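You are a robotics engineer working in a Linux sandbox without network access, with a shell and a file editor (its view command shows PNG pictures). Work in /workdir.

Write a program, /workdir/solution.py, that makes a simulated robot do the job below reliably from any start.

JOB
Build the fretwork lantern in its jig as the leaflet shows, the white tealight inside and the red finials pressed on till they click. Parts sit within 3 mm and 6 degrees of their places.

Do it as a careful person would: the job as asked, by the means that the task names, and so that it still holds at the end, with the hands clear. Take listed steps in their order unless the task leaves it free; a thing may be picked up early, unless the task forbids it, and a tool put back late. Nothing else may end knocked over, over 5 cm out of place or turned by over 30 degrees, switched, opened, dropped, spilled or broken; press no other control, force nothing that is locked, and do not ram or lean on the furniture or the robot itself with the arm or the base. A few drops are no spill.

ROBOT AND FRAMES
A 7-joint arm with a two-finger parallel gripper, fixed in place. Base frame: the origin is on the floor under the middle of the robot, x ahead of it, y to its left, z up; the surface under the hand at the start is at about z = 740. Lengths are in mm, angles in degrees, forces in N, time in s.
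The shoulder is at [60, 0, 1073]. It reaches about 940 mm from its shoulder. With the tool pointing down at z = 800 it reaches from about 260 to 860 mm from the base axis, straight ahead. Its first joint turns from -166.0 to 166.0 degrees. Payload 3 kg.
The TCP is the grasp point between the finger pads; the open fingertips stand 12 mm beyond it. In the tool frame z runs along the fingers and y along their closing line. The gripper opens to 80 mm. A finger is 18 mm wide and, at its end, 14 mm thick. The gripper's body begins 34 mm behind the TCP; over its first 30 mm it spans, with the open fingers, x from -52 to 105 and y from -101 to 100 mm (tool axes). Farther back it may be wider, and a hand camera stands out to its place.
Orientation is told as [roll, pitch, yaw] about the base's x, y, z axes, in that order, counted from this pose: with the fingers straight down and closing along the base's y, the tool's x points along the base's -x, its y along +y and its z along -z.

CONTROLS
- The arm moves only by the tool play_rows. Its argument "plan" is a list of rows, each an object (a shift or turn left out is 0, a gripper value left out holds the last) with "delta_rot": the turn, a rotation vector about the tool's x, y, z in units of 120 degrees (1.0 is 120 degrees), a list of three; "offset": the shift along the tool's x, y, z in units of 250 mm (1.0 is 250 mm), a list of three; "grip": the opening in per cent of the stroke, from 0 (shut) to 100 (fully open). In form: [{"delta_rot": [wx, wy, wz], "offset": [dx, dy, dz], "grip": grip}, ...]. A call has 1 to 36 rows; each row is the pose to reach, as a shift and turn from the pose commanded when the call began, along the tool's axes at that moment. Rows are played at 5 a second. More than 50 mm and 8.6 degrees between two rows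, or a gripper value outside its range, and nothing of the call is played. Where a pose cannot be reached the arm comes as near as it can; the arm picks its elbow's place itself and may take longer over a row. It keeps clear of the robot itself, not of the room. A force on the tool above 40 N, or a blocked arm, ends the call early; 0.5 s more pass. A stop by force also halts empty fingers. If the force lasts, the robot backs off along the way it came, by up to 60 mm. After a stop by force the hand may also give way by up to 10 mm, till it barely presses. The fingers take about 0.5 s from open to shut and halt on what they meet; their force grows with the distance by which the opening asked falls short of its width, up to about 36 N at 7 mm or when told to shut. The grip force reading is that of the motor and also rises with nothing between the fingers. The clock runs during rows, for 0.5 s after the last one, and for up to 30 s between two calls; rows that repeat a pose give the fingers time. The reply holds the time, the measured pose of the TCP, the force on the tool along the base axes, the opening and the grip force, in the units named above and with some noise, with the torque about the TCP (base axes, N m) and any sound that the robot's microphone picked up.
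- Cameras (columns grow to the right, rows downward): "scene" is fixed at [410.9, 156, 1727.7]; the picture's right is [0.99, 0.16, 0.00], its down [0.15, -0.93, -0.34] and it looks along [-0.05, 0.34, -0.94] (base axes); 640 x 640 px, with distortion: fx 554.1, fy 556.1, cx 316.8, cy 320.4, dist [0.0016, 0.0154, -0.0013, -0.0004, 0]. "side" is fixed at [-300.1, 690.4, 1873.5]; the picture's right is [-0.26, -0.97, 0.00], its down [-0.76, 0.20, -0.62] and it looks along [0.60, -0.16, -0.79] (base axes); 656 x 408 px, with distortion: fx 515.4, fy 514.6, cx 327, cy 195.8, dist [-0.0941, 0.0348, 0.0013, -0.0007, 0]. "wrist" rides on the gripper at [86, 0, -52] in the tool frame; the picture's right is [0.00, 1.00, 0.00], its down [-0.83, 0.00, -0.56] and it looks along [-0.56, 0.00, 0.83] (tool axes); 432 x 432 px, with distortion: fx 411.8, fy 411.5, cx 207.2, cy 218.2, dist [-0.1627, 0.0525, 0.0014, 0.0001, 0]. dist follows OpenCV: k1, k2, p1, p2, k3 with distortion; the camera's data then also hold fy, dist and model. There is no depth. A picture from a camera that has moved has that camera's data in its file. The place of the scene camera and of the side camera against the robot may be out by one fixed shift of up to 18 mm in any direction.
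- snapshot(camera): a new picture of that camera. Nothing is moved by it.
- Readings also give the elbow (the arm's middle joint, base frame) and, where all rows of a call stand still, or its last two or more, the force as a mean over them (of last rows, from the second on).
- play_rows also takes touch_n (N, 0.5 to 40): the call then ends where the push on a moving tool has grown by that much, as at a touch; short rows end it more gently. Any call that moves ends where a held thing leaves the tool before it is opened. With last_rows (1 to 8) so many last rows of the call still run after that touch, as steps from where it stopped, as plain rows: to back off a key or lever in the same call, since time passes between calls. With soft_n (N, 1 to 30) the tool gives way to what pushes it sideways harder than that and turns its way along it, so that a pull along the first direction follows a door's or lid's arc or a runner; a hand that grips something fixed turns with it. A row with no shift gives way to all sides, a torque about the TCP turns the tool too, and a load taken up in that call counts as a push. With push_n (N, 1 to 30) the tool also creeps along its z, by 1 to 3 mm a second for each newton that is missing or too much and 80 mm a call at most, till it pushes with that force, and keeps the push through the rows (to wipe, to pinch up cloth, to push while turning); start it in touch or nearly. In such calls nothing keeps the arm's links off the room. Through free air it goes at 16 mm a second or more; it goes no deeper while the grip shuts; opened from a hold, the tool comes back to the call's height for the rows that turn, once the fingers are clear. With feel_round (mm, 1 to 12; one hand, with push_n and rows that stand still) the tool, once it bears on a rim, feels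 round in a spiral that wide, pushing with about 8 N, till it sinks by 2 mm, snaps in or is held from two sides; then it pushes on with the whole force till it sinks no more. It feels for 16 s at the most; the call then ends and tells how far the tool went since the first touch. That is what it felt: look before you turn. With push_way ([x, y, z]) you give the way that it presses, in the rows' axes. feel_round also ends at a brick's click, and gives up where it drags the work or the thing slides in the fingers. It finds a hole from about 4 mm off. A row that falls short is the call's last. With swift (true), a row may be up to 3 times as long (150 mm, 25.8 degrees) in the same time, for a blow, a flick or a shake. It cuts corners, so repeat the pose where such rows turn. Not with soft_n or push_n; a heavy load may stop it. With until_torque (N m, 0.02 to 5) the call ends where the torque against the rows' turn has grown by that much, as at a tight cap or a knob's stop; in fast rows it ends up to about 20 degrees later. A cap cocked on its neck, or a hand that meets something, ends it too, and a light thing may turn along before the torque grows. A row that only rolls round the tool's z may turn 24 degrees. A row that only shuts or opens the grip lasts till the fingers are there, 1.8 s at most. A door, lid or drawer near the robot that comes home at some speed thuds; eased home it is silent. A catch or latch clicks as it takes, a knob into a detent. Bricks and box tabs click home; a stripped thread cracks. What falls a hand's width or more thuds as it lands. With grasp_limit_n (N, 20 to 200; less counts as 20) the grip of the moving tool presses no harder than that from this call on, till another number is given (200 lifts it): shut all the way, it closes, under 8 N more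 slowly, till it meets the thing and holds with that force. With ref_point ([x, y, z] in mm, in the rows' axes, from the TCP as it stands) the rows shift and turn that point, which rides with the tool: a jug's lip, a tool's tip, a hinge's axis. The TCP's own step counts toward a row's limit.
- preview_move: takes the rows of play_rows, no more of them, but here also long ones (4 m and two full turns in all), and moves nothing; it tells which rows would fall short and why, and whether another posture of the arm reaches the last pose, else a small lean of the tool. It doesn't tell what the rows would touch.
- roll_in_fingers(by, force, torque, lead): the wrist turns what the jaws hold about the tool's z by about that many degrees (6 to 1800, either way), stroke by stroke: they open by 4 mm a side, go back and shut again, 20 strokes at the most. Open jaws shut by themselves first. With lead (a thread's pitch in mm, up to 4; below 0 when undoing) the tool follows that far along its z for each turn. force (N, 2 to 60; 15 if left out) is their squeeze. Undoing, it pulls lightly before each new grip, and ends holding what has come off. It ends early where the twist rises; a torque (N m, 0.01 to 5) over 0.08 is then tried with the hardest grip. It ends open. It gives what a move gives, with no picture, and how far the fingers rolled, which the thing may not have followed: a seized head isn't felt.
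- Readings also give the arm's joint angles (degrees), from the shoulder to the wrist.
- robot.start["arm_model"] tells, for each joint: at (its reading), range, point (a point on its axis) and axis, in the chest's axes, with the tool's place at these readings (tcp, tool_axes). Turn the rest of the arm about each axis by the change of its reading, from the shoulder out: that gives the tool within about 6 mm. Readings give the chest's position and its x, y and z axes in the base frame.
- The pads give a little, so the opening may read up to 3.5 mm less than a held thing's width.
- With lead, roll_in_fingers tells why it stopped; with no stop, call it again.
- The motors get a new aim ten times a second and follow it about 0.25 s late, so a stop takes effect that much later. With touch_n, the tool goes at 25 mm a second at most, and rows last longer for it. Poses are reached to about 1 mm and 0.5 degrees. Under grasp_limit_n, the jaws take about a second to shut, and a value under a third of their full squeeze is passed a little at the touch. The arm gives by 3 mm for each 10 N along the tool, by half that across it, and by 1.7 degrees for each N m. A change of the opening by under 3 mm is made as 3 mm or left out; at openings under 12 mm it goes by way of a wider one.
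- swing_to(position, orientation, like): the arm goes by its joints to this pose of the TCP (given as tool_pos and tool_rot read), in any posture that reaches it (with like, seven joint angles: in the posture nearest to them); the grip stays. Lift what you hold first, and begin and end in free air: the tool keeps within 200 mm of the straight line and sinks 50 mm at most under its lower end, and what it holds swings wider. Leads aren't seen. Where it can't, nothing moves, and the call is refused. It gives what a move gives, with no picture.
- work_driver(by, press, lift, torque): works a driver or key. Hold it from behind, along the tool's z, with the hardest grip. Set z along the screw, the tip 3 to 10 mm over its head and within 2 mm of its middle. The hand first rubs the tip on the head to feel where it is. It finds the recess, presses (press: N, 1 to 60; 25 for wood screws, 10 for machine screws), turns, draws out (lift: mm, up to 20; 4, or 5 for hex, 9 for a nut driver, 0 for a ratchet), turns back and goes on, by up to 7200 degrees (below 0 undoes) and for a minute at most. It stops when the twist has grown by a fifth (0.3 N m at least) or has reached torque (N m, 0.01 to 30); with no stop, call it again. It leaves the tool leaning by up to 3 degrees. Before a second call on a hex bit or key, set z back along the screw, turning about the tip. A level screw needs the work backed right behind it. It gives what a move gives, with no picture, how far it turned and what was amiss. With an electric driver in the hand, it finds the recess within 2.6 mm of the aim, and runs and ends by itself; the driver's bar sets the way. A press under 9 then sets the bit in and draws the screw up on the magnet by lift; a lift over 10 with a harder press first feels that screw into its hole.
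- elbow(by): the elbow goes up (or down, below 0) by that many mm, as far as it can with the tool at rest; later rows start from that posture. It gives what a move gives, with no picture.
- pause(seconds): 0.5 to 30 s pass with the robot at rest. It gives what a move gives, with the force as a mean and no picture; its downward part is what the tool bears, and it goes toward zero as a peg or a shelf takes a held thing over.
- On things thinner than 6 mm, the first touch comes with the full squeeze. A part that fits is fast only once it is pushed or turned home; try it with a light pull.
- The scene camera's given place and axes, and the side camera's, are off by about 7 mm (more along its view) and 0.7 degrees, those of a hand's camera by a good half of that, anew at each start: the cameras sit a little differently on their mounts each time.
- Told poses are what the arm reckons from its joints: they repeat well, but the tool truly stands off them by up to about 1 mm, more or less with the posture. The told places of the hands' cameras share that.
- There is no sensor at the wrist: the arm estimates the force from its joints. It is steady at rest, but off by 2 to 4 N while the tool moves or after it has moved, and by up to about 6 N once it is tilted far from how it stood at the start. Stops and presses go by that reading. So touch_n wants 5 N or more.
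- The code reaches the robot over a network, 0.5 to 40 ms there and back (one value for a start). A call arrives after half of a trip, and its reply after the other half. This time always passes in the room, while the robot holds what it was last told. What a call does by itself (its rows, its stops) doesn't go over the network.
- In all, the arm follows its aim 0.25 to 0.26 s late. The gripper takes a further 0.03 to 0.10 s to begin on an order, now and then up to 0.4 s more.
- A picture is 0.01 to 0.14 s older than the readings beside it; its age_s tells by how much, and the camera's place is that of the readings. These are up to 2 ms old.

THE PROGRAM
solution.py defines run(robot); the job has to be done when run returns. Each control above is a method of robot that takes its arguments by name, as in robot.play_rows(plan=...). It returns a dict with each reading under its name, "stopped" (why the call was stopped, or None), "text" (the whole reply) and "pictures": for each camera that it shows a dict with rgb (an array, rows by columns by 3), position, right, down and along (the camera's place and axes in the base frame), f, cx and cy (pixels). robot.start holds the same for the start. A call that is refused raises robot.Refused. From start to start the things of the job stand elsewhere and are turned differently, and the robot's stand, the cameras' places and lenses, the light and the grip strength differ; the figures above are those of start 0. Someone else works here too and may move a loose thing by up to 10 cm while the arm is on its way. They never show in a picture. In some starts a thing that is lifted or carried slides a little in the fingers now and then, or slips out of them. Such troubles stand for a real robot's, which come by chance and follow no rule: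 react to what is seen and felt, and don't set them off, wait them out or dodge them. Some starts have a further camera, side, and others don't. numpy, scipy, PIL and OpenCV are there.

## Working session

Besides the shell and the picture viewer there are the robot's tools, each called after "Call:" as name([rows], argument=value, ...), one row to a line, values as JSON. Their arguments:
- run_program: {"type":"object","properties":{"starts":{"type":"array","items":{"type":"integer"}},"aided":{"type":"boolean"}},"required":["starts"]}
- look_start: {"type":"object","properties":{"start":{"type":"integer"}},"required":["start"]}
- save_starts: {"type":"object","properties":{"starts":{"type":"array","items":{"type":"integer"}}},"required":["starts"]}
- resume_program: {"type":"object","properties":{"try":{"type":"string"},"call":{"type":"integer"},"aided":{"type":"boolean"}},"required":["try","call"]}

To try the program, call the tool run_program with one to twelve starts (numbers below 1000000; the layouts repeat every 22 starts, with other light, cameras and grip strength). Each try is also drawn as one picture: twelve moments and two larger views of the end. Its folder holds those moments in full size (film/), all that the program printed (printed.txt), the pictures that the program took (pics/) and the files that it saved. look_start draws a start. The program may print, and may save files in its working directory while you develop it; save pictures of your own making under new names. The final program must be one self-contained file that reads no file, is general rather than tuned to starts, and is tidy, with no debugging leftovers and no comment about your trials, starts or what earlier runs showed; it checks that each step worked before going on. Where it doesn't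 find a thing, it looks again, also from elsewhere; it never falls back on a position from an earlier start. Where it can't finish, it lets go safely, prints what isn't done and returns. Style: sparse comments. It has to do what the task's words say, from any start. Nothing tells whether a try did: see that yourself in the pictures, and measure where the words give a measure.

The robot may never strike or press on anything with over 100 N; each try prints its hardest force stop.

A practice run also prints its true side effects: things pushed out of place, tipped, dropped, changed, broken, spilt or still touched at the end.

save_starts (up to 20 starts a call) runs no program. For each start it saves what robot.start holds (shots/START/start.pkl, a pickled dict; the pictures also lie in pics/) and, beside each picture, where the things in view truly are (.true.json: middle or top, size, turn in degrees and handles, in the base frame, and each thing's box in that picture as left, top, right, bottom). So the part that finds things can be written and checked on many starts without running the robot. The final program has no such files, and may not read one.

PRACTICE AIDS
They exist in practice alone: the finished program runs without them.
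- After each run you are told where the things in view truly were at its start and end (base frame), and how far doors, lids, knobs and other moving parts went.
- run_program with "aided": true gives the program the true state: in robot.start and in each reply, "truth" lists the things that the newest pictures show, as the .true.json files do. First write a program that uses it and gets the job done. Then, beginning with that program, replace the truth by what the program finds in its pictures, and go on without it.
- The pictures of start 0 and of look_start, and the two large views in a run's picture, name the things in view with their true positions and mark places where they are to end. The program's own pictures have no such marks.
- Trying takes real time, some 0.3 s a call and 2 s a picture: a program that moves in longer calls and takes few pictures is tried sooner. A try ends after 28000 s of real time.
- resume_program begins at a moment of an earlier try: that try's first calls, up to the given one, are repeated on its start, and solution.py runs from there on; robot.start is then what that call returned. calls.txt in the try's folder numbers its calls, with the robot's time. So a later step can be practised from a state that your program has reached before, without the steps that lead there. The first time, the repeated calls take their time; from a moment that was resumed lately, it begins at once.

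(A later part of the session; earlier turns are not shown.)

Call:
run_program(starts=[22,23,24,25,26,27,28,29,30,31,32,33], aided=true)

```text
start 22: the program ran to its end; ended at 756 s after 582 calls; force stops 0; side effects: none; picture: runs/022_start22/film.png
truly, at the start (base frame, mm): white tealight middle [694.0, 299.0, 748.0], turned 72.0 degrees; lantern roof middle [386.0, 349.0, 755.0], turned -155.0 degrees; grooved post middle [298.0, 595.0, 815.0], turned -45.0 degrees; fretwork panel middle [213.0, 680.0, 794.0], turned -45.0 degrees; grooved post middle [337.0, 634.0, 815.0], turned 45.0 degrees; fretwork panel middle [252.0, 719.0, 794.0], turned -45.0 degrees; grooved post middle [377.0, 674.0, 815.0], turned 45.0 degrees; fretwork panel middle [292.0, 759.0, 794.0], turned -45.0 degrees; grooved post middle [416.0, 713.0, 815.0], turned -45.0 degrees; fretwork panel middle [332.0, 798.0, 794.0], turned -45.0 degrees; red finial middle [506.0, 663.0, 750.0], turned -91.0 degrees; red finial middle [727.0, 419.0, 750.0], turned -39.0 degrees; red finial middle [694.0, 491.0, 750.0], turned 142.0 degrees; red finial middle [746.0, 456.0, 750.0], turned 116.0 degrees
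truly, at the end (base frame, mm): white tealight middle [477.0, 533.0, 763.0], turned 102.0 degrees; lantern roof middle [477.0, 534.0, 877.0], turned -135.0 degrees; grooved post middle [410.0, 534.0, 814.0], turned -45.0 degrees; fretwork panel middle [444.0, 568.0, 812.0], turned -135.0 degrees; grooved post middle [478.0, 602.0, 814.0], turned -136.0 degrees; fretwork panel middle [443.0, 499.0, 812.0], turned -45.0 degrees; grooved post middle [477.0, 466.0, 814.0], turned 45.0 degrees; fretwork panel middle [511.0, 567.0, 812.0], turned -45.0 degrees; grooved post middle [546.0, 534.0, 815.0], turned 135.0 degrees; fretwork panel middle [512.0, 500.0, 812.0], turned 45.0 degrees; red finial middle [477.0, 466.0, 885.0], turned -10.0 degrees; red finial middle [478.0, 602.0, 885.0], turned 163.0 degrees; red finial middle [545.0, 534.0, 885.0], turned -64.0 degrees; red finial middle [410.0, 534.0, 885.0], turned -165.0 degrees
clock 755.6 real 475

start 23: the program ran to its end; ended at 577 s after 480 calls; force stops 0; side effects: none; picture: runs/022_start23/film.png
truly, at the start (base frame, mm): white tealight middle [808.0, -306.0, 748.0], turned 159.0 degrees; lantern roof middle [690.0, -169.0, 755.0], turned -110.0 degrees; grooved post middle [581.0, 210.0, 815.0], turned -90.0 degrees; fretwork panel middle [581.0, 330.0, 794.0], turned -90.0 degrees; grooved post middle [637.0, 210.0, 815.0], turned 0.0 degrees; fretwork panel middle [637.0, 330.0, 794.0], turned -90.0 degrees; grooved post middle [693.0, 210.0, 815.0], turned 0.0 degrees; fretwork panel middle [693.0, 330.0, 794.0], turned -90.0 degrees; grooved post middle [749.0, 210.0, 815.0], turned -90.0 degrees; fretwork panel middle [749.0, 330.0, 794.0], turned -90.0 degrees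; red finial middle [524.0, 137.0, 750.0], turned -105.0 degrees; red finial middle [475.0, 81.0, 750.0], turned 159.0 degrees; red finial middle [442.0, -27.0, 750.0], turned 1.0 degrees; red finial middle [527.0, -160.0, 750.0], turned 42.0 degrees; lantern base middle [665.0, 40.0, 751.0], turned -90.0 degrees
truly, at the end (base frame, mm): white tealight middle [665.0, 40.0, 763.0], turned 177.0 degrees; lantern roof middle [665.0, 40.0, 877.0], turned -90.0 degrees; grooved post middle [617.0, 88.0, 814.0], turned -90.0 degrees; fretwork panel middle [665.0, 88.0, 812.0], turned 180.0 degrees; grooved post middle [713.0, 88.0, 814.0], turned 180.0 degrees; fretwork panel middle [617.0, 40.0, 812.0], turned -90.0 degrees; grooved post middle [617.0, -8.0, 814.0], turned 0.0 degrees; fretwork panel middle [712.0, 40.0, 812.0], turned -90.0 degrees; grooved post middle [713.0, -8.0, 814.0], turned 90.0 degrees; fretwork panel middle [665.0, -8.0, 812.0], turned -180.0 degrees; red finial middle [617.0, 88.0, 885.0], turned 47.0 degrees; red finial middle [617.0, -8.0, 885.0], turned -160.0 degrees; red finial middle [713.0, -8.0, 885.0], turned -89.0 degrees; red finial middle [713.0, 88.0, 885.0], turned 95.0 degrees
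clock 576.7 real 346

start 24: the program ran to its end; ended at 2253 s after 1918 calls; force stops 0; side effects: none; picture: runs/022_start24/film.png
truly, at the start (base frame, mm): white tealight middle [711.0, -270.0, 748.0], turned 115.0 degrees; lantern roof middle [517.0, -303.0, 755.0], turned 109.0 degrees; grooved post middle [581.0, 60.0, 815.0], turned -90.0 degrees; fretwork panel middle [581.0, 180.0, 794.0], turned -90.0 degrees; grooved post middle [637.0, 60.0, 815.0], turned 0.0 degrees; fretwork panel middle [637.0, 180.0, 794.0], turned -90.0 degrees; grooved post middle [693.0, 60.0, 815.0], turned 0.0 degrees; fretwork panel middle [693.0, 180.0, 794.0], turned -90.0 degrees; grooved post middle [749.0, 60.0, 815.0], turned -90.0 degrees; fretwork panel middle [749.0, 180.0, 794.0], turned -90.0 degrees; red finial middle [558.0, -35.0, 750.0], turned -146.0 degrees; red finial middle [760.0, -366.0, 750.0], turned 37.0 degrees; red finial middle [569.0, -442.0, 750.0], turned 141.0 degrees; red finial middle [744.0, -429.0, 750.0], turned -165.0 degrees; long pine arm middle [675.0, -570.0, 751.0], turned 0.0 degrees
truly, at the end (base frame, mm): white tealight middle [665.0, -110.0, 763.0], turned 134.0 degrees; lantern roof middle [517.0, -303.0, 755.0], turned 109.0 degrees; grooved post middle [455.0, 130.0, 750.0], turned -129.0 degrees; fretwork panel middle [581.0, 180.0, 794.0], turned -90.0 degrees; grooved post middle [713.0, -62.0, 814.0], turned 180.0 degrees; fretwork panel middle [637.0, 180.0, 794.0], turned -90.0 degrees; grooved post middle [617.0, -158.0, 814.0], turned 0.0 degrees; fretwork panel middle [693.0, 180.0, 794.0], turned -90.0 degrees; grooved post middle [713.0, -158.0, 814.0], turned 90.0 degrees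; fretwork panel middle [749.0, 180.0, 794.0], turned -90.0 degrees; red finial middle [493.0, -25.0, 750.0], turned -35.0 degrees; red finial middle [760.0, -366.0, 750.0], turned 37.0 degrees; red finial middle [569.0, -442.0, 750.0], turned 141.0 degrees; red finial middle [744.0, -429.0, 750.0], turned -165.0 degrees
Stopped: stopped in row 1: the held thing left the tool; the commanded pose is now the measured one. Not done: the posts, the panels, the roof, the finials.
clock 2252.7 real 1280

start 25: the program ran to its end; ended at 621 s after 503 calls; force stops 0; side effects: none; picture: runs/022_start25/film.png
truly, at the start (base frame, mm): white tealight middle [867.0, -153.0, 748.0], turned -66.0 degrees; lantern roof middle [678.0, -155.0, 755.0], turned -176.0 degrees; grooved post middle [581.0, 260.0, 815.0], turned -90.0 degrees; fretwork panel middle [581.0, 380.0, 794.0], turned -90.0 degrees; grooved post middle [637.0, 260.0, 815.0], turned 0.0 degrees; fretwork panel middle [637.0, 380.0, 794.0], turned -90.0 degrees; grooved post middle [693.0, 260.0, 815.0], turned 0.0 degrees; fretwork panel middle [693.0, 380.0, 794.0], turned -90.0 degrees; grooved post middle [749.0, 260.0, 815.0], turned -90.0 degrees; fretwork panel middle [749.0, 380.0, 794.0], turned -90.0 degrees; red finial middle [787.0, -227.0, 750.0], turned 71.0 degrees; red finial middle [522.0, 11.0, 750.0], turned -43.0 degrees; red finial middle [837.0, -256.0, 750.0], turned -172.0 degrees; red finial middle [645.0, -11.0, 750.0], turned -148.0 degrees
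truly, at the end (base frame, mm): white tealight middle [665.0, 90.0, 763.0], turned -51.0 degrees; lantern roof middle [665.0, 90.0, 877.0], turned 180.0 degrees; grooved post middle [617.0, 138.0, 814.0], turned -89.0 degrees; fretwork panel middle [666.0, 139.0, 812.0], turned 180.0 degrees; grooved post middle [714.0, 138.0, 814.0], turned 180.0 degrees; fretwork panel middle [618.0, 90.0, 812.0], turned -90.0 degrees; grooved post middle [617.0, 43.0, 814.0], turned 0.0 degrees; fretwork panel middle [714.0, 90.0, 812.0], turned -90.0 degrees; grooved post middle [714.0, 42.0, 814.0], turned 90.0 degrees; fretwork panel middle [666.0, 42.0, 812.0], turned 180.0 degrees; red finial middle [713.0, 42.0, 885.0], turned -58.0 degrees; red finial middle [617.0, 138.0, 885.0], turned 140.0 degrees; red finial middle [714.0, 138.0, 885.0], turned 108.0 degrees; red finial middle [617.0, 43.0, 885.0], turned -105.0 degrees
clock 621.3 real 371

start 26: the program ran to its end; ended at 602 s after 477 calls; force stops 0; side effects: none; picture: runs/022_start26/film.png
truly, at the start (base frame, mm): white tealight middle [769.0, 214.0, 748.0], turned -75.0 degrees; lantern roof middle [495.0, 238.0, 755.0], turned 104.0 degrees; grooved post middle [368.0, 524.0, 815.0], turned -45.0 degrees; fretwork panel middle [284.0, 609.0, 794.0], turned -45.0 degrees; grooved post middle [408.0, 564.0, 815.0], turned 45.0 degrees; fretwork panel middle [323.0, 648.0, 794.0], turned -45.0 degrees; grooved post middle [448.0, 603.0, 815.0], turned 45.0 degrees; fretwork panel middle [363.0, 688.0, 794.0], turned -45.0 degrees; grooved post middle [487.0, 643.0, 815.0], turned -45.0 degrees; fretwork panel middle [402.0, 728.0, 794.0], turned -45.0 degrees; red finial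 middle [671.0, 306.0, 750.0], turned -50.0 degrees; red finial middle [536.0, 619.0, 750.0], turned -150.0 degrees; red finial middle [713.0, 434.0, 750.0], turned -147.0 degrees; red finial middle [844.0, 280.0, 750.0], turned -110.0 degrees; lantern base middle [548.0, 463.0, 751.0], turned -45.0 degrees; leaflet middle [665.0, 690.0, 873.0], turned -44.0 degrees
truly, at the end (base frame, mm): white tealight middle [548.0, 463.0, 763.0], turned -43.0 degrees; lantern roof middle [548.0, 463.0, 877.0], turned 135.0 degrees; grooved post middle [480.0, 463.0, 815.0], turned -45.0 degrees; fretwork panel middle [514.0, 498.0, 812.0], turned -135.0 degrees; grooved post middle [548.0, 531.0, 814.0], turned -135.0 degrees; fretwork panel middle [514.0, 429.0, 812.0], turned -45.0 degrees; grooved post middle [548.0, 395.0, 814.0], turned 45.0 degrees; fretwork panel middle [582.0, 497.0, 812.0], turned -45.0 degrees; grooved post middle [616.0, 463.0, 815.0], turned 135.0 degrees; fretwork panel middle [582.0, 429.0, 812.0], turned -135.0 degrees; red finial middle [616.0, 463.0, 885.0], turned -47.0 degrees; red finial middle [548.0, 395.0, 885.0], turned -121.0 degrees; red finial middle [548.0, 531.0, 885.0], turned -164.0 degrees; red finial middle [480.0, 463.0, 885.0], turned 163.0 degrees
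clock 601.7 real 374

start 27: the program ran to its end; ended at 698 s after 547 calls; force stops 0; side effects: none; picture: runs/022_start27/film.png
truly, at the start (base frame, mm): white tealight middle [699.0, -334.0, 748.0], turned -98.0 degrees; lantern roof middle [512.0, 23.0, 755.0], turned 29.0 degrees; grooved post middle [631.0, 160.0, 815.0], turned -90.0 degrees; fretwork panel middle [631.0, 280.0, 794.0], turned -90.0 degrees; grooved post middle [687.0, 160.0, 815.0], turned 0.0 degrees; fretwork panel middle [687.0, 280.0, 794.0], turned -90.0 degrees; grooved post middle [743.0, 160.0, 815.0], turned 0.0 degrees; fretwork panel middle [743.0, 280.0, 794.0], turned -90.0 degrees; grooved post middle [799.0, 160.0, 815.0], turned -90.0 degrees; fretwork panel middle [799.0, 280.0, 794.0], turned -90.0 degrees; red finial middle [804.0, -240.0, 750.0], turned 24.0 degrees; red finial middle [822.0, 103.0, 750.0], turned 177.0 degrees; red finial middle [690.0, -110.0, 750.0], turned -10.0 degrees; red finial middle [889.0, -278.0, 750.0], turned -57.0 degrees
truly, at the end (base frame, mm): white tealight middle [715.0, -10.0, 763.0], turned -62.0 degrees; lantern roof middle [715.0, -10.0, 877.0], turned 0.0 degrees; grooved post middle [667.0, 38.0, 815.0], turned -90.0 degrees; fretwork panel middle [716.0, 38.0, 812.0], turned -180.0 degrees; grooved post middle [763.0, 38.0, 814.0], turned 180.0 degrees; fretwork panel middle [667.0, -10.0, 812.0], turned -90.0 degrees; grooved post middle [667.0, -59.0, 814.0], turned 0.0 degrees; fretwork panel middle [763.0, -10.0, 812.0], turned -90.0 degrees; grooved post middle [763.0, -58.0, 815.0], turned 91.0 degrees; fretwork panel middle [716.0, -58.0, 812.0], turned -180.0 degrees; red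 finial middle [667.0, 37.0, 885.0], turned 107.0 degrees; red finial middle [667.0, -59.0, 885.0], turned -150.0 degrees; red finial middle [763.0, -58.0, 885.0], turned -70.0 degrees; red finial middle [763.0, 38.0, 885.0], turned 91.0 degrees
clock 698.0 real 414

start 28: the program ran to its end; ended at 632 s after 501 calls; force stops 0; side effects: none; picture: runs/022_start28/film.png
truly, at the start (base frame, mm): white tealight middle [888.0, -290.0, 748.0], turned -87.0 degrees; lantern roof middle [535.0, -259.0, 755.0], turned -57.0 degrees; grooved post middle [581.0, 210.0, 815.0], turned -90.0 degrees; fretwork panel middle [581.0, 330.0, 794.0], turned -90.0 degrees; grooved post middle [637.0, 210.0, 815.0], turned 0.0 degrees; fretwork panel middle [637.0, 330.0, 794.0], turned -90.0 degrees; grooved post middle [693.0, 210.0, 815.0], turned 0.0 degrees; fretwork panel middle [693.0, 330.0, 794.0], turned -90.0 degrees; grooved post middle [749.0, 210.0, 815.0], turned -90.0 degrees; fretwork panel middle [749.0, 330.0, 794.0], turned -90.0 degrees; red finial middle [763.0, -104.0, 750.0], turned -139.0 degrees; red finial middle [658.0, -95.0, 750.0], turned -161.0 degrees; red finial middle [721.0, -277.0, 750.0], turned 145.0 degrees; red finial middle [606.0, -75.0, 750.0], turned 91.0 degrees; lantern base middle [665.0, 40.0, 751.0], turned -90.0 degrees
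truly, at the end (base frame, mm): white tealight middle [665.0, 40.0, 763.0], turned 116.0 degrees; lantern roof middle [665.0, 40.0, 877.0], turned 0.0 degrees; grooved post middle [617.0, 88.0, 814.0], turned -90.0 degrees; fretwork panel middle [666.0, 89.0, 812.0], turned -180.0 degrees; grooved post middle [713.0, 88.0, 814.0], turned 179.0 degrees; fretwork panel middle [617.0, 41.0, 812.0], turned -89.0 degrees; grooved post middle [618.0, -8.0, 814.0], turned 1.0 degrees; fretwork panel middle [713.0, 40.0, 812.0], turned -90.0 degrees; grooved post middle [714.0, -8.0, 814.0], turned 90.0 degrees; fretwork panel middle [666.0, -8.0, 812.0], turned 180.0 degrees; red finial middle [618.0, -8.0, 885.0], turned -87.0 degrees; red finial middle [617.0, 88.0, 885.0], turned 104.0 degrees; red finial middle [714.0, -8.0, 885.0], turned -93.0 degrees; red finial middle [713.0, 88.0, 885.0], turned 121.0 degrees
clock 631.6 real 383

start 29: the program ran to its end; ended at 650 s after 540 calls; force stops 0; side effects: none; picture: runs/022_start29/film.png
truly, at the start (base frame, mm): white tealight middle [702.0, -378.0, 748.0], turned 68.0 degrees; lantern roof middle [431.0, -162.0, 755.0], turned 3.0 degrees; grooved post middle [581.0, 110.0, 815.0], turned -90.0 degrees; fretwork panel middle [581.0, 230.0, 794.0], turned -90.0 degrees; grooved post middle [637.0, 110.0, 815.0], turned 0.0 degrees; fretwork panel middle [637.0, 230.0, 794.0], turned -90.0 degrees; grooved post middle [693.0, 110.0, 815.0], turned 0.0 degrees; fretwork panel middle [693.0, 230.0, 794.0], turned -90.0 degrees; grooved post middle [749.0, 110.0, 815.0], turned -90.0 degrees; fretwork panel middle [749.0, 230.0, 794.0], turned -90.0 degrees; red finial middle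 [655.0, -224.0, 750.0], turned 65.0 degrees; red finial middle [790.0, 53.0, 750.0], turned 34.0 degrees; red finial middle [540.0, -426.0, 750.0], turned 59.0 degrees; red finial middle [774.0, -141.0, 750.0], turned -11.0 degrees; lantern base middle [665.0, -60.0, 751.0], turned -90.0 degrees
truly, at the end (base frame, mm): white tealight middle [666.0, -60.0, 763.0], turned 94.0 degrees; lantern roof middle [666.0, -60.0, 877.0], turned 0.0 degrees; grooved post middle [618.0, -12.0, 815.0], turned -90.0 degrees; fretwork panel middle [666.0, -12.0, 812.0], turned 180.0 degrees; grooved post middle [714.0, -12.0, 814.0], turned -180.0 degrees; fretwork panel middle [618.0, -60.0, 812.0], turned -90.0 degrees; grooved post middle [618.0, -108.0, 814.0], turned 0.0 degrees; fretwork panel middle [713.0, -59.0, 812.0], turned -90.0 degrees; grooved post middle [714.0, -108.0, 814.0], turned 90.0 degrees; fretwork panel middle [666.0, -107.0, 812.0], turned 180.0 degrees; red finial middle [618.0, -12.0, 885.0], turned 91.0 degrees; red finial middle [618.0, -108.0, 885.0], turned -120.0 degrees; red finial middle [714.0, -12.0, 885.0], turned 120.0 degrees; red finial middle [714.0, -108.0, 885.0], turned -74.0 degrees
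clock 649.5 real 389

start 30: the program ran to its end; ended at 624 s after 510 calls; force stops 0; side effects: none; picture: runs/022_start30/film.png
truly, at the start (base frame, mm): white tealight middle [901.0, -231.0, 748.0], turned 4.0 degrees; lantern roof middle [621.0, -167.0, 755.0], turned -87.0 degrees; grooved post middle [581.0, 210.0, 815.0], turned -90.0 degrees; fretwork panel middle [581.0, 330.0, 794.0], turned -90.0 degrees; grooved post middle [637.0, 210.0, 815.0], turned 0.0 degrees; fretwork panel middle [637.0, 330.0, 794.0], turned -90.0 degrees; grooved post middle [693.0, 210.0, 815.0], turned 0.0 degrees; fretwork panel middle [693.0, 330.0, 794.0], turned -90.0 degrees; grooved post middle [749.0, 210.0, 815.0], turned -90.0 degrees; fretwork panel middle [749.0, 330.0, 794.0], turned -90.0 degrees; red finial middle [752.0, -181.0, 750.0], turned -21.0 degrees; red finial middle [501.0, 48.0, 750.0], turned -91.0 degrees; red finial middle [752.0, -287.0, 750.0], turned 175.0 degrees; red finial middle [525.0, -24.0, 750.0], turned 127.0 degrees; lantern base middle [665.0, 40.0, 751.0], turned -90.0 degrees
truly, at the end (base frame, mm): white tealight middle [666.0, 40.0, 763.0], turned -178.0 degrees; lantern roof middle [665.0, 41.0, 877.0], turned -90.0 degrees; grooved post middle [617.0, 88.0, 814.0], turned -90.0 degrees; fretwork panel middle [665.0, 89.0, 812.0], turned -180.0 degrees; grooved post middle [713.0, 89.0, 814.0], turned -180.0 degrees; fretwork panel middle [617.0, 41.0, 812.0], turned -90.0 degrees; grooved post middle [617.0, -8.0, 814.0], turned 0.0 degrees; fretwork panel middle [713.0, 41.0, 812.0], turned -90.0 degrees; grooved post middle [713.0, -7.0, 814.0], turned 90.0 degrees; fretwork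 panel middle [665.0, -7.0, 812.0], turned -180.0 degrees; red finial middle [617.0, 88.0, 885.0], turned 104.0 degrees; red finial middle [713.0, 89.0, 885.0], turned 90.0 degrees; red finial middle [617.0, -8.0, 885.0], turned -94.0 degrees; red finial middle [713.0, -7.0, 885.0], turned -105.0 degrees
clock 624.4 real 370

start 31: the program ran to its end; ended at 636 s after 518 calls; force stops 0; side effects: none; picture: runs/022_start31/film.png
truly, at the start (base frame, mm): white tealight middle [628.0, -410.0, 748.0], turned 151.0 degrees; lantern roof middle [636.0, -275.0, 755.0], turned -7.0 degrees; grooved post middle [581.0, 110.0, 815.0], turned -90.0 degrees; fretwork panel middle [581.0, 230.0, 794.0], turned -90.0 degrees; grooved post middle [637.0, 110.0, 815.0], turned 0.0 degrees; fretwork panel middle [637.0, 230.0, 794.0], turned -90.0 degrees; grooved post middle [693.0, 110.0, 815.0], turned 0.0 degrees; fretwork panel middle [693.0, 230.0, 794.0], turned -90.0 degrees; grooved post middle [749.0, 110.0, 815.0], turned -90.0 degrees; fretwork panel middle [749.0, 230.0, 794.0], turned -90.0 degrees; red finial middle [794.0, -320.0, 750.0], turned 107.0 degrees; red finial middle [790.0, -14.0, 750.0], turned -8.0 degrees; red finial middle [746.0, -197.0, 750.0], turned -164.0 degrees; red finial middle [685.0, -396.0, 750.0], turned -16.0 degrees; lantern base middle [665.0, -60.0, 751.0], turned -90.0 degrees
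truly, at the end (base frame, mm): white tealight middle [664.0, -60.0, 763.0], turned -166.0 degrees; lantern roof middle [665.0, -59.0, 877.0], turned -1.0 degrees; grooved post middle [618.0, -11.0, 815.0], turned -90.0 degrees; fretwork panel middle [666.0, -12.0, 812.0], turned 180.0 degrees; grooved post middle [713.0, -12.0, 814.0], turned 180.0 degrees; fretwork panel middle [617.0, -59.0, 812.0], turned -91.0 degrees; grooved post middle [617.0, -107.0, 814.0], turned 0.0 degrees; fretwork panel middle [714.0, -60.0, 812.0], turned -90.0 degrees; grooved post middle [713.0, -108.0, 815.0], turned 90.0 degrees; fretwork panel middle [665.0, -107.0, 812.0], turned 179.0 degrees; red finial middle [713.0, -12.0, 885.0], turned 88.0 degrees; red finial middle [617.0, -107.0, 885.0], turned -107.0 degrees; red finial middle [713.0, -108.0, 885.0], turned -74.0 degrees; red finial middle [618.0, -11.0, 885.0], turned 121.0 degrees
clock 636.1 real 381

start 32: the program ran to its end; ended at 693 s after 550 calls; force stops 0; side effects: none; picture: runs/022_start32/film.png
truly, at the start (base frame, mm): white tealight middle [782.0, -217.0, 748.0], turned 121.0 degrees; lantern roof middle [439.0, -166.0, 755.0], turned 178.0 degrees; grooved post middle [581.0, 110.0, 815.0], turned -90.0 degrees; fretwork panel middle [581.0, 230.0, 794.0], turned -90.0 degrees; grooved post middle [637.0, 110.0, 815.0], turned 0.0 degrees; fretwork panel middle [637.0, 230.0, 794.0], turned -90.0 degrees; grooved post middle [693.0, 110.0, 815.0], turned 0.0 degrees; fretwork panel middle [693.0, 230.0, 794.0], turned -90.0 degrees; grooved post middle [749.0, 110.0, 815.0], turned -90.0 degrees; fretwork panel middle [749.0, 230.0, 794.0], turned -90.0 degrees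; red finial middle [604.0, -175.0, 750.0], turned 29.0 degrees; red finial middle [764.0, 45.0, 750.0], turned 178.0 degrees; red finial middle [563.0, -375.0, 750.0], turned 77.0 degrees; red finial middle [551.0, -211.0, 750.0], turned 137.0 degrees; lantern base middle [665.0, -60.0, 751.0], turned -90.0 degrees
truly, at the end (base frame, mm): white tealight middle [665.0, -60.0, 763.0], turned 144.0 degrees; lantern roof middle [665.0, -59.0, 877.0], turned -180.0 degrees; grooved post middle [617.0, -12.0, 815.0], turned -89.0 degrees; fretwork panel middle [665.0, -11.0, 812.0], turned -180.0 degrees; grooved post middle [713.0, -11.0, 814.0], turned 180.0 degrees; fretwork panel middle [617.0, -60.0, 812.0], turned -90.0 degrees; grooved post middle [618.0, -108.0, 814.0], turned 0.0 degrees; fretwork panel middle [713.0, -59.0, 812.0], turned -90.0 degrees; grooved post middle [714.0, -107.0, 814.0], turned 90.0 degrees; fretwork panel middle [665.0, -107.0, 812.0], turned -180.0 degrees; red finial middle [714.0, -107.0, 885.0], turned -113.0 degrees; red finial middle [713.0, -11.0, 885.0], turned 170.0 degrees; red finial middle [618.0, -108.0, 885.0], turned -88.0 degrees; red finial middle [617.0, -12.0, 885.0], turned 124.0 degrees
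clock 693.3 real 410

start 33: the program ran to its end; ended at 580 s after 473 calls; force stops 0; side effects: none; picture: runs/022_start33/film.png
truly, at the start (base frame, mm): white tealight middle [786.0, -40.0, 748.0], turned 177.0 degrees; lantern roof middle [535.0, -36.0, 755.0], turned 123.0 degrees; grooved post middle [581.0, 310.0, 815.0], turned -90.0 degrees; fretwork panel middle [581.0, 430.0, 794.0], turned -90.0 degrees; grooved post middle [637.0, 310.0, 815.0], turned 0.0 degrees; fretwork panel middle [637.0, 430.0, 794.0], turned -90.0 degrees; grooved post middle [693.0, 310.0, 815.0], turned 0.0 degrees; fretwork panel middle [693.0, 430.0, 794.0], turned -90.0 degrees; grooved post middle [749.0, 310.0, 815.0], turned -90.0 degrees; fretwork panel middle [749.0, 430.0, 794.0], turned -90.0 degrees; red finial middle [539.0, 235.0, 750.0], turned 150.0 degrees; red finial middle [698.0, -131.0, 750.0], turned 62.0 degrees; red finial middle [838.0, -239.0, 750.0], turned -148.0 degrees; red finial middle [714.0, -61.0, 750.0], turned -40.0 degrees; long pine arm middle [675.0, -320.0, 751.0], turned 0.0 degrees; lantern base middle [665.0, 140.0, 751.0], turned -90.0 degrees
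truly, at the end (base frame, mm): white tealight middle [665.0, 140.0, 763.0], turned -177.0 degrees; lantern roof middle [665.0, 140.0, 877.0], turned 180.0 degrees; grooved post middle [617.0, 188.0, 814.0], turned -90.0 degrees; fretwork panel middle [666.0, 189.0, 812.0], turned 180.0 degrees; grooved post middle [713.0, 188.0, 814.0], turned 179.0 degrees; fretwork panel middle [617.0, 140.0, 812.0], turned -90.0 degrees; grooved post middle [617.0, 92.0, 814.0], turned 0.0 degrees; fretwork panel middle [713.0, 140.0, 812.0], turned -90.0 degrees; grooved post middle [713.0, 92.0, 814.0], turned 90.0 degrees; fretwork panel middle [665.0, 92.0, 812.0], turned 0.0 degrees; red finial middle [617.0, 92.0, 885.0], turned 58.0 degrees; red finial middle [713.0, 188.0, 885.0], turned 92.0 degrees; red finial middle [617.0, 188.0, 885.0], turned 121.0 degrees; red finial middle [713.0, 92.0, 885.0], turned -75.0 degrees
clock 579.6 real 352
```

```bash
cd /workdir && grep -c MISHAP runs/022_*/notes.txt; grep -h "MISHAP\|SLID" runs/022_start{22,23,25,26,27,28,29,30,31,32,33}/notes.txt | cut -c1-150; echo; awk '/MISHAP/{f++} f>=0' runs/022_start24/notes.txt | grep -n "MISHAP" | head -3; grep -v " look " runs/022_start24/notes.txt | sed -n '18,62p' | cut -c1-230
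```

```text
runs/022_start22/notes.txt:1
runs/022_start23/notes.txt:0
runs/022_start24/notes.txt:12
runs/022_start25/notes.txt:0
runs/022_start26/notes.txt:0
runs/022_start27/notes.txt:1
runs/022_start28/notes.txt:0
runs/022_start29/notes.txt:1
runs/022_start30/notes.txt:0
runs/022_start31/notes.txt:0
runs/022_start32/notes.txt:1
runs/022_start33/notes.txt:1
 316.9 #62 MISHAP  stopped in row 4: the held thing left the tool; the commanded pose is now the measured one z 981.5 F [ 0.3  0.1 -0.6] STOP
 383.1 #82 hold finial SLID -1.6666666666666667
  82.1 #15 MISHAP  the tealight is not between the fingers z 759.2 F [ 0.5  0.5 -0.2] 
 506.1 #98 MISHAP  the finial is not between the fingers z 755.0 F [ 1.1  1.7 -1.1] 
 502.2 #97 MISHAP  stopped in row 3: the held thing left the tool; the commanded pose is now the measured one z 899.7 F [ 0.7  1.4 -0.3] STOP
 387.4 #80 MISHAP  the held thing left the tool; the commanded pose is now the measured one z 924.2 F [ 0.5 -1.1 -0.8] STOP

50: 218.6 #46 MISHAP  the post slipped in the fingers z 907.6 F [-1.3  0.1  0.4] 
54: 220.5 #47 MISHAP  stopped in row 2: the held thing left the tool; the commanded pose is now the measured one z 896.7 F [-1.1  0.6  1.3] STOP
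109: 541.9 #92 MISHAP  no post can be taken z 817.5 F [-2.1  0.3  0.1] 
 150.0 #30 check post 0.64 [-0.01  0.25 -0.49]
 155.6 #31 spot post 0.73 moved [-0.17 -0.37  0.  ] 0.2 site [ 28.1  169.66  22.  ] ('true', array([0.43, 0.91, 3.26]))
 161.5 #31 grip post 19.8 F 38.8 [-1.3 -0.2  2.7] err [ 0.07 -0.2  -0.05 -0.08  0.19  0.07] rot [0. 0. 0.] q [  5.  31.   0. 108.   0.  41.   5.]
 173.8 #34 lowered post [ 0.56 -0.51  0.06] z 855.8 F [-0.1  1.   2.9] STOP
 176.2 #36 check post 1.00 [ 0.9  -0.03 -0.05]
 181.3 #37 spot post 0.84 moved [ 0.14 -0.    0.  ] 0.1 site [-27.75 169.96  22.  ] ('true', array([0.28, 0.6 , 3.26]))
 186.6 #37 grip post 19.8 F 38.2 [-2.   0.7  2.3] err [ 0.19  0.24  0.1  -0.09  0.02  0.17] rot [ 0.  0. 90.] q [  4.  24.   2. 121.  -1.  35. -83.]
 199.5 #40 lowered post [ 0.23  0.31 -0.27] z 855.5 F [-1.5  0.8  4.5] 
 202.2 #42 check post 1.00 [-0.23 -0.32 -0.51]
 207.4 #43 spot post 0.85 moved [-0.13 -0.11  0.  ] 0.1 site [-83.85 170.05  22.  ] ('true', array([0.38, 0.5 , 3.26]))
 215.5 #43 grip post 19.5 F 38.9 [-1.  -0.1  1.4] err [ 0.55  0.23 -0.46  0.02  0.19 -0.09] rot [0. 0. 0.] q [  6.  17.   0. 133.   0.  31.   6.]
 218.6 #46 MISHAP  the post slipped in the fingers z 907.6 F [-1.3  0.1  0.4] 
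 218.6 #47 let go post z 907.6 F [-1.3  0.1  0.4] 
 220.5    >> stopped in row 2: the held thing left the tool; the commanded pose is now the measured one {} None z 896.7 F [-1.1  0.6  1.3] w 0.0
 220.5 #47 MISHAP  stopped in row 2: the held thing left the tool; the commanded pose is now the measured one z 896.7 F [-1.1  0.6  1.3] STOP
 220.5 #48 let go post z 896.7 F [-1.1  0.6  1.3] STOP
 248.6 #52 tracked  [159.84 158.96 158.88] [0.95 0.95 0.96 0.95 0.95 0.95 0.95 0.95 0.55] z 1078.6 F [-0.1  1.3  1.4] 
 248.6 #52 looked for  post 0.9577039274924471 [-149.85  139.08    9.84] [-0.49  0.87 -0.  ] z 1078.6 F [-0.1  1.3  1.4] 
 277.7 #56 tracked  [321.52 320.73 320.54] [0.92 0.92 0.93 0.92 0.92 0.92 0.92 0.92 0.92 0.92] z 943.5 F [-0.9 -1.7  1.7] 
 277.7 #56 looked for  post 0.9250535331905781 [-149.75  139.1    10.31] [-0.49  0.87 -0.  ] z 943.5 F [-0.9 -1.7  1.7] 
 307.7 #57 spot post 0.98 moved [ 0.09  0.27 -0.09] 0.2 site [-125.05   95.84   10.29] ('true', array([-0.8 ,  2.17,  0.02]))
 313.9 #57 grip post 19.5 F 39.0 [-1.3 -0.1  3.2] err [-0.35  0.45 -0.66 -0.02  0.03 -0.01] rot [  0.  22. -60.] q [ -0.  26.   4. 137.  36.  32.  31.]
 326.5 #60 spot post 1.00 moved [-0.03  0.06  0.32] 0.4 site [-209.67  204.7    10.32] ('true', array([-0.72,  2.2 ,  0.03]))
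 334.9 #60 grip post 19.5 F 39.3 [-2.  -1.1  1. ] err [ 0.33  0.06 -0.03 -0.08  0.13 -0.24] rot [  0.   0. -45.] q [ 15.  22.  -0. 153.   2.   5.  58.]
 348.6 #63 spot post 1.00 moved [0.06 0.22 0.45] 0.4 site [-174.59  164.87   10.45] ('true', array([-1.37,  2.46,  0.01]))
 356.4 #63 grip post 19.5 F 39.5 [-0.3 -1.1  0.8] err [-0.03  0.09 -0.19 -0.01  0.14  0.04] rot [  0.   0. -45.] q [  9.  24.  -0. 148.   1.   8.  52.]
 368.4 #66 spot post 1.00 moved [-1.27 -0.52  0.43] 0.4 site [-175.91  164.12   10.43] ('true', array([-1.46,  2.8 , -0.04]))
 377.5 #66 grip post 19.5 F 38.9 [-1.7 -1.   2.1] err [ 0.06 -0.19  0.11  0.05  0.14 -0.13] rot [  0.   0. -45.] q [ 10.  24.  -1. 148.   2.   8.  52.]
 390.3 #69 spot post 1.00 moved [-0.56  0.65  0.28] 0.1 site [-175.21  165.29   10.28] ('true', array([-1.92,  1.87,  0.04]))
 396.7 #69 grip post 19.5 F 39.2 [ 0.7 -0.2  1.8] err [-0.06 -0.53 -0.03  0.04  0.14  0.27] rot [  0.   0. -45.] q [  8.  24.  -0. 148.   1.   8.  53.]
 408.9 #72 spot post 1.00 moved [ 0.6  -0.38  0.39] 0.2 site [-174.04  164.27   10.39] ('true', array([-1.04,  1.94,  0.01]))
 415.9 #72 grip post 19.5 F 38.9 [-0.5 -0.9  1.7] err [ 0.22 -0.05 -0.03  0.    0.14  0.34] rot [  0.   0. -45.] q [  9.  24.  -0. 148.   2.   8.  52.]
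 428.7 #75 spot post 1.00 moved [0.21 0.19 0.72] 0.4 site [-174.44  164.83   10.72] ('true', array([-0.56,  2.46, -0.2 ]))
 434.9 #75 grip post 19.5 F 38.9 [-0.3  0.   1. ] err [-0.24 -0.07 -0.42  0.09  0.04 -0.02] rot [  0.   0. -45.] q [  8.  24.   0. 148.   0.   8.  53.]
 447.1 #78 spot post 1.00 moved [-0.27 -0.81  0.26] 0.4 site [-174.91  163.84   10.26] ('true', array([-1.41,  2.13,  0.12]))
 453.2 #78 grip post 19.2 F 39.0 [-0.9 -1.3  2.4] err [-0.3   0.02 -0.76  0.02  0.04 -0.05] rot [  0.   0. -45.] q [  9.  24.  -0. 148.   1.   8.  52.]
 465.4 #81 spot post 1.00 moved [-1.68 -2.01  0.38] 0.3 site [-176.33  162.63   10.38] ('true', array([-1.63,  2.7 ,  0.01]))
 471.6 #81 grip post 19.5 F 39.3 [-2.3  0.8  1.2] err [ 0.47 -0.21  0.15 -0.01  0.14  0.04] rot [  0.   0. -45.] q [  9.  24.  -1. 148.   2.   8.  51.]
 484.2 #84 spot post 1.00 moved [-0.33 -0.22  0.33] 0.5 site [-174.97  164.42   10.33] ('true', array([-1.42,  2.47, -0.  ]))
 493.3 #84 grip post 19.5 F 39.2 [ 0.6 -0.5  1.3] err [-0.76 -0.08  0.72 -0.23 -0.06 -0.17] rot [  0.  -0. -45.] q [  8.  24.  -0. 148.   1.   8.  53.]
 506.1 #87 spot post 1.00 moved [-1.    0.47  0.29] 0.1 site [-175.65  165.11   10.29] ('true', array([-1.55,  1.98,  0.03]))
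 512.6 #87 grip post 19.5 F 38.8 [-3.  -0.1  2.7] err [-0.03 -0.04 -0.32 -0.07  0.14  0.26] rot [  0.   0. -45.] q [  9.  24.  -0. 148.   2.   8.  52.]
 524.9 #90 spot post 1.00 moved [0.1  0.27 0.38] 0.2 site [-174.55  164.91   10.38] ('true', array([-1.55,  2.28,  0.03]))
 533.8 #90 grip post 19.5 F 38.9 [-1.7 -0.3  1.8] err [ 0.11  0.27  0.15  0.24 -0.16 -0.08] rot [ -0.  -0. -45.] q [ 10.  24.  -1. 148.   0.   8.  53.]
 541.9 #92 MISHAP  no post can be taken z 817.5 F [-2.1  0.3  0.1] 
```

```bash
cd /workdir && sed -n '46,53p' runs/022_start24/notes.txt | cut -c1-200; grep -v " look " runs/022_start24/notes.txt | tail -22 | cut -c1-200; tail -8 runs/022_start24/calls.txt | cut -c1-220; grep -B7 -A12 MISHAP runs/022_start27/notes.txt | cut -c1-200; grep -B3 -A6 MISHAP runs/022_start29/notes.txt | cut -c1-200
```

```text
 215.5 #43 grip post 19.5 F 38.9 [-1.  -0.1  1.4] err [ 0.55  0.23 -0.46  0.02  0.19 -0.09] rot [0. 0. 0.] q [  6.  17.   0. 133.   0.  31.   6.]
 215.5 #44 look post w 19.5 [-1.1  0.3 41.2] 0
 216.6 #45 look post w 19.5 [-0.8  0.3 41.9] 1
 218.6 #46 look post w 4.8 [ 0.8  8.1 75.6] 7
 218.6 #46 MISHAP  the post slipped in the fingers z 907.6 F [-1.3  0.1  0.4] 
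 218.6 #47 look post w 4.8 [ 0.8  8.1 75.6] 7
 218.6 #47 let go post z 907.6 F [-1.3  0.1  0.4] 
 220.5    >> stopped in row 2: the held thing left the tool; the commanded pose is now the measured one {} None z 896.7 F [-1.1  0.6  1.3] w 0.0
2077.3 #332 grip post 19.5 F 38.8 [ 0.2 -2.3  1.9] err [-0.15 -0.43 -0.33 -0.05  0.13 -0.03] rot [  0.   0. -45.] q [ 17.  23.  -1. 149.   2.   8.  60.]
2088.8 #335 spot post 0.99 moved [-0.4  -0.44  0.5 ] 0.3 site [-175.04  204.2    10.5 ] ('true', array([-1.18,  1.87, -0.11]))
2095.1 #335 grip post 19.5 F 38.8 [-1.5 -1.6  2.3] err [ 0.36 -0.27 -0.19  0.    0.13  0.03] rot [ -0.   0. -45.] q [ 16.  23.  -0. 149.   0.   8.  61.]
2107.4 #338 spot post 1.00 moved [-0.09  0.29  0.49] 0.3 site [-174.73  204.94   10.49] ('true', array([-1.24,  2.39, -0.09]))
2113.5 #338 grip post 19.5 F 38.6 [-1.4  0.3  2.2] err [ 0.2   0.09  0.19 -0.19 -0.07  0.04] rot [  0.  -0. -45.] q [ 17.  23.  -0. 149.   1.   7.  60.]
2124.2 #341 spot post 1.00 moved [-0.64 -0.34  0.08] 0.5 site [-175.29  204.3    10.08] ('true', array([-1.11,  2.6 ,  0.26]))
2132.0 #341 grip post 19.5 F 38.9 [-1.  -1.5  1.6] err [ 0.18 -0.56 -0.18 -0.34 -0.17 -0.15] rot [  0.  -0. -45.] q [ 18.  23.  -1. 149.   2.   7.  60.]
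2144.8 #344 spot post 1.00 moved [-1.64 -0.37  0.55] 0.6 site [-176.29  204.28   10.55] ('true', array([-1.2 ,  1.53, -0.16]))
2152.7 #344 grip post 19.5 F 38.9 [-0.3 -2.1  1. ] err [ 0.14  0.43  0.26  0.2   0.23 -0.3 ] rot [ -0.   0. -45.] q [ 17.  23.  -0. 149.   1.   8.  61.]
2164.9 #347 spot post 1.00 moved [-0.02  0.28  0.42] 0.4 site [-174.66  204.92   10.42] ('true', array([-1.25,  2.46,  0.01]))
2171.4 #347 grip post 19.5 F 39.3 [-2.2 -0.8  2.3] err [-0.03 -0.04  0.1   0.29 -0.07  0.13] rot [ -0.  -0. -45.] q [ 17.  23.  -1. 149.   0.   8.  61.]
2184.7 #350 spot post 1.00 moved [0.03 0.22 0.31] 0.3 site [-174.61  204.86   10.31] ('true', array([-1.34,  2.48,  0.08]))
2190.9 #350 grip post 19.5 F 39.2 [-1.5 -0.2  2. ] err [ 0.33  0.07  0.62 -0.11  0.23 -0.04] rot [  0.   0. -45.] q [ 17.  24.  -0. 149.   2.   8.  59.]
2203.4 #353 spot post 0.99 moved [-0.26 -0.28  0.51] 0.3 site [-174.91  204.37   10.51] ('true', array([-1.34,  2.68, -0.07]))
2209.8 #353 grip post 19.5 F 39.5 [-0.3 -2.6  1.5] err [ 0.4   0.27 -0.32  0.16 -0.17 -0.41] rot [ -0.  -0. -45.] q [ 18.  23.  -1. 149.   2.   8.  60.]
2220.8 #356 spot post 0.99 moved [ 0.16 -0.6   0.55] 0.5 site [-174.49  204.05   10.55] ('true', array([-0.96,  1.8 , -0.17]))
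2227.0 #356 grip post 19.5 F 39.1 [0.4 0.4 1.3] err [-0.49 -0.13  0.36  0.31 -0.17 -0.24] rot [ -0.  -0. -45.] q [ 17.  23.  -1. 149.   0.   8.  62.]
2238.2 #359 spot post 1.00 moved [-0.66 -0.3   0.2 ] 0.3 site [-175.3   204.35   10.2 ] ('true', array([-0.99,  2.66,  0.15]))
2245.8 #359 grip post 19.5 F 39.3 [-2.7 -0.9  2.3] err [ 0.07  0.45 -0.77 -0.13 -0.17 -0.48] rot [  0.  -0. -45.] q [ 18.  23.  -1. 149.   2.   8.  60.]
2247.5    >> stopped in row 1: the held thing left the tool; the commanded pose is now the measured one {} None z 799.9 F [-0.8 -1.1  1. ] w 0.0
2247.5 #361 MISHAP  stopped in row 1: the held thing left the tool; the commanded pose is now the measured one z 799.9 F [-0.8 -1.1  1. ] STOP
2247.5 #362 let go post z 799.9 F [-0.8 -1.1  1. ] STOP
1911 2246.9 s play_rows
1912 2246.9 s snapshot
1913 2247.5 s play_rows
1914 2247.5 s snapshot
1915 2248.4 s play_rows
1916 2249.7 s play_rows
1917 2251.8 s swing_to
1918 2252.7 s play_rows
mount [-1.86  1.54 -6.15  0.2   0.28  0.42] je [ 0.   -0.06 -0.06  0.    0.04 -0.03  0.01] site [714.41  -9.9  739.95] 0.03 base [-0.06 -0.1   0.    0.    0.   -0.  ]
  55.7 #10 grooves post [0.85 0.2  0.14 0.76] z 930.7 F [-1.1 -1.6  0. ] 
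  57.8 #11 grooves post [0.79 0.94 0.1  0.12] z 930.5 F [-1.7 -1.3 -0.2] 
  60.0 #12 grooves post [0.8  1.01 0.11 0.09] z 930.5 F [-1.6 -0.9  0.1] 
  62.1 #13 grooves post [0.8  0.21 0.12 0.66] z 931.1 F [-1.7 -1.5  0. ] 
  74.1 #15 spot tealight 0.84 moved [ 0.85  1.69 -0.  ] 0.0 site [ -15.99 -324.13   -0.  ] ('true', array([ 0.4 ,  0.04, -0.45]))
  82.1 #15 grip tealight 0.0 F 22.4 [ 0.5  0.5 -0.2] err [-0.26 -0.07 -0.77  0.11  0.01 -0.03] rot [ -0.   0. -30.] q [-27.  55.  -1.  81.   1.  44.   2.]
  82.1 #15 MISHAP  the tealight is not between the fingers z 759.2 F [ 0.5  0.5 -0.2] 
  82.1 #16 let go  z 759.2 F [ 0.5  0.5 -0.2] 
 100.7 #18 spot tealight 0.77 moved [ 0.63  2.11 -0.  ] 0.0 site [  52.37 -383.36   -0.  ] ('true', array([0.01, 0.23, 0.55]))
 109.6 #18 grip tealight 36.8 F 18.9 [-0.7 -0.8  0.2] err [-0.07  0.53  0.04  0.43 -0.19 -0.23] rot [ -0. -15. -40.] q [-27.  67.  -3.  63.  -2.  36.  14.]
 109.6 #19 look tealight w 36.8 [ 3.2 -0.2 10.9] 0
 110.8 #20 look tealight w 36.8 [ 3.1 -0.1 11.2] 0
 113.9 #21 look tealight w 36.8 [ 2.9  0.4 11.1] 1
 113.9 #22 slip  0.3333333333333333 63.54696725493105 63.54696725493105 [63.55] z 816.5 F [-0.9 -1.   0.3] 
 119.7 #22 lowered tealight [-0.18 -0.06 -0.19] z 776.3 F [ 0.6 -0.5  3.4] 
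 119.7 #23 look tealight w 36.8 [ 2.7  0.  10.9] 1
 122.2 #24 check tealight 0.77 [-0.41 -0.63  0.65]
 122.2 #24 shut in finial [ -26.96 -101.45    9.8 ] z 840.7 F [-0.8 -1.7 -0.6] 
 128.1 #25 spot finial 0.95 moved [0.73 1.16 0.  ] 1.4 site [-36.47 -96.31   9.8 ] ('true', array([ 1.66, -0.04,  0.25]))
 495.0 #97 check finial 0.88 [0.59 0.46 0.43]
 500.1 #98 spot finial 0.97 moved [ 2.81  5.5  -0.  ] 0.6 site [-133.12 -375.08    9.8 ] ('true', array([ 0.86, -0.23,  0.72]))
 506.1 #98 grip finial 0.0 F 25.4 [ 1.1  1.7 -1.1] err [-0.39 -0.28  0.61 -0.14  0.05 -0.07] rot [ 0. 40. 48.] q [-27.  50.  -8.  95. -44.  53. -48.]
 506.1 #98 MISHAP  the finial is not between the fingers z 755.0 F [ 1.1  1.7 -1.1] 
 506.1 #99 let go  z 755.0 F [ 1.1  1.7 -1.1] 
 525.5 #102 spot finial 0.97 moved [ 1.85  5.27 -0.  ] 1.5 site [ -89.57 -339.94    9.8 ] ('true', array([ 0.62, -0.46,  0.72]))
 532.7 #102 grip finial 18.4 F 33.5 [ 2.3  2.2 -0.1] err [ 0.54  0.31 -0.54 -0.02 -0.04  0.11] rot [-0. 40. 35.] q [-24.  56.  -5.  80. -34.  68. -43.]
 532.7 #103 look finial w 18.4 [-4.4 -1.   4.8] 90
 533.8 #104 look finial w 18.4 [-4.5 -0.6  5.1] 90
 542.4 #105 look finial w 18.4 [-5.8  0.   5. ] 0
```

```bash
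cd /workdir && for s in 22 32 33; do echo == $s; grep -B4 -A11 MISHAP runs/022_start$s/notes.txt | grep -v tracked | cut -c1-170; done
```

```text
== 22
 314.2 #60 grip panel 3.8 F 23.6 [ 0.1 -1.2  0.4] err [ 0.48  0.09 -0.27 -0.08  0.06 -0.19] rot [  0.  -0. 135.] q [ 73.  52.   3.  75.  -3.  53. -59.]
 314.2 #61 look panel w 3.8 [-2.7  1.  39.9] 0
 315.4 #62 look panel w 3.6 [-2.4  1.4 40.6] 0
 316.9    >> stopped in row 4: the held thing left the tool; the commanded pose is now the measured one {} None z 981.5 F [ 0.3  0.1 -0.6] w 0.0
 316.9 #62 MISHAP  stopped in row 4: the held thing left the tool; the commanded pose is now the measured one z 981.5 F [ 0.3  0.1 -0.6] STOP
 316.9 #63 look panel w 0.0 [  0.9   0.4 179.5] 15
 316.9 #63 let go panel z 981.5 F [ 0.3  0.1 -0.6] STOP
 341.0 #67 looked for  panel 0.9244444444444444 [-27.84 284.35  63.48] [ 0.   -0.26  0.97] z 1079.2 F [ 0.6  0.3 -0.5] 
 369.6 #71 looked for  panel 0.9187396351575456 [-27.66 284.84  62.77] [ 0.   -0.26  0.97] z 996.4 F [-0.9  1.8  0.2] 
 385.4 #72 spot panel 1.00 moved [ 0.59  0.16 -0.12] 0.2 site [-27.25 297.47  14.62] ('true', array([-2.64,  1.37, -0.27]))
 393.4 #72 grip panel 3.8 F 23.1 [ 0.   1.8 -0.9] err [-0.44  0.48 -0.61  0.07 -0.14  0.03] rot [ -0.  -0. 135.] q [ 71.  49.   3.  80.  -2.  52. -60.]
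 393.4 #73 look panel w 3.8 [-20.5   0.5  36.7] 15
 394.6 #74 look panel w 3.6 [-20.1   0.4  36.7] 15
 397.7 #75 look panel w 3.8 [-20.1   0.9  36.5] 0
== 32
 499.4 #95 grip finial 18.8 F 42.4 [ 1.   0.1 -1.3] err [-0.26  0.02 -0.05  0.22 -0.16  0.29] rot [-0. 12. 10.] q [ 4. 61. -0. 69. -1. 62. -5.]
 499.4 #96 look finial w 18.8 [1.9 0.6 4.7] 90
 500.6 #97 look finial w 18.8 [2.8 0.7 4.7] 90
 502.2    >> stopped in row 3: the held thing left the tool; the commanded pose is now the measured one {} thud z 899.7 F [ 0.7  1.4 -0.3] w 0.0
 502.2 #97 MISHAP  stopped in row 3: the held thing left the tool; the commanded pose is now the measured one z 899.7 F [ 0.7  1.4 -0.3] STOP
 502.2 #98 look finial w 0.0 [-20.8  -4.3 139.4] 54
 502.2 #98 let go finial z 899.7 F [ 0.7  1.4 -0.3] STOP
 518.3 #101 spot finial 0.89 moved [ 0.87  0.88 -0.  ] 8.0 site [ 96.01 108.53   9.8 ] ('true', array([-1.03, -0.45,  0.88]))
 525.6 #101 grip finial 18.2 F 42.1 [ 1.8  1.8 -1.3] err [-0.11 -0.28 -0.04 -0.21  0.04 -0.05] rot [ 0. 24. 10.] q [ 4. 70.  0. 51. -2. 83. -5.]
 525.6 #102 look finial w 18.2 [ 7.8 -0.1  8.1] 89
 527.0 #103 look finial w 18.2 [ 8.  -0.1  8. ] 89
 544.7 #104 spot finial 0.97 moved [-6.85 -6.24 -0.  ] 20.4 site [-208.01  122.6     9.8 ] ('true', array([-0.56, -0.13,  0.88]))
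 552.3 #105 spot finial 0.96 moved [ 0.08  0.06 -0.  ] 0.4 site [-207.93  122.66    9.8 ] ('true', array([-0.61, -0.26,  0.88]))
 558.8 #105 grip finial 18.2 F 41.8 [ 1.3 -1.1 -1.7] err [-0.16 -0.9  -0.66 -0.01 -0.16 -0.04] rot [ 0. 12. 24.] q [ 10.  22.  -1. 147.  -7.  23.  -9.]
 558.8 #106 look finial w 18.2 [2.3 0.  5.4] 90
 559.9 #107 look finial w 18.2 [ 1.6 -0.5  5.9] 90
== 33
 380.8 #78 grip finial 19.2 F 37.9 [-0.9  1.1  1.2] err [ 0.46  0.15 -0.02  0.06  0.1   0.1 ] rot [ -0.  45. 157.] q [  36.   33.   -4.  128. -104.   35.  -26.]
 380.8 #79 look finial w 19.2 [-5.2 -0.7  3.6] 90
 382.0 #80 look finial w 19.2 [-5.7 -1.2  3.2] 90
 387.4    >> the held thing left the tool; the commanded pose is now the measured one {} thud z 924.2 F [ 0.5 -1.1 -0.8] w 0.0
 387.4 #80 MISHAP  the held thing left the tool; the commanded pose is now the measured one z 924.2 F [ 0.5 -1.1 -0.8] STOP
 387.4 #81 look finial w 0.0 [-69.5  11.4 185.7] 133
 387.4 #81 let go finial z 924.2 F [ 0.5 -1.1 -0.8] STOP
 403.2 #84 spot finial 1.00 moved [ 1.81  0.73 -0.  ] 0.2 site [-127.42   42.97    9.8 ] ('true', array([-0.65,  1.3 ,  0.47]))
 411.6 #84 grip finial 18.4 F 38.0 [ 0.   0.7 -0.6] err [ 0.16 -0.24  0.4   0.13 -0.1   0.1 ] rot [ -0.  32. 110.] q [ 33.  33.  -4. 125. -50.  39. -37.]
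 411.6 #85 look finial w 18.4 [-4.2 -0.5  4.1] 90
 412.8 #86 look finial w 18.4 [-4.5 -0.2  3.9] 90
 419.4 #87 look finial w 18.4 [-4.5  0.5  4.2] 0
 419.4 #88 slip  0.6666666666666666 63.81074215242871 63.81074215242871 [63.81 27.25 45.52 46.46 38.01] z 929.4 F [ 2.1 -1.8 -0.5] 
 426.1 #88 lowered finial [ 0.46  0.21 -1.61] z 886.7 F [1.3 0.  0.4] 
 426.1 #89 look finial w 18.4 [-4.5  0.4  4.7] 0
 440.4    >> stopped in row 27: the force on the tool changed by as much as was asked; the commanded po {} snap z 909.3 F [ 1.7  0.2 -0.5] w 0.0
```

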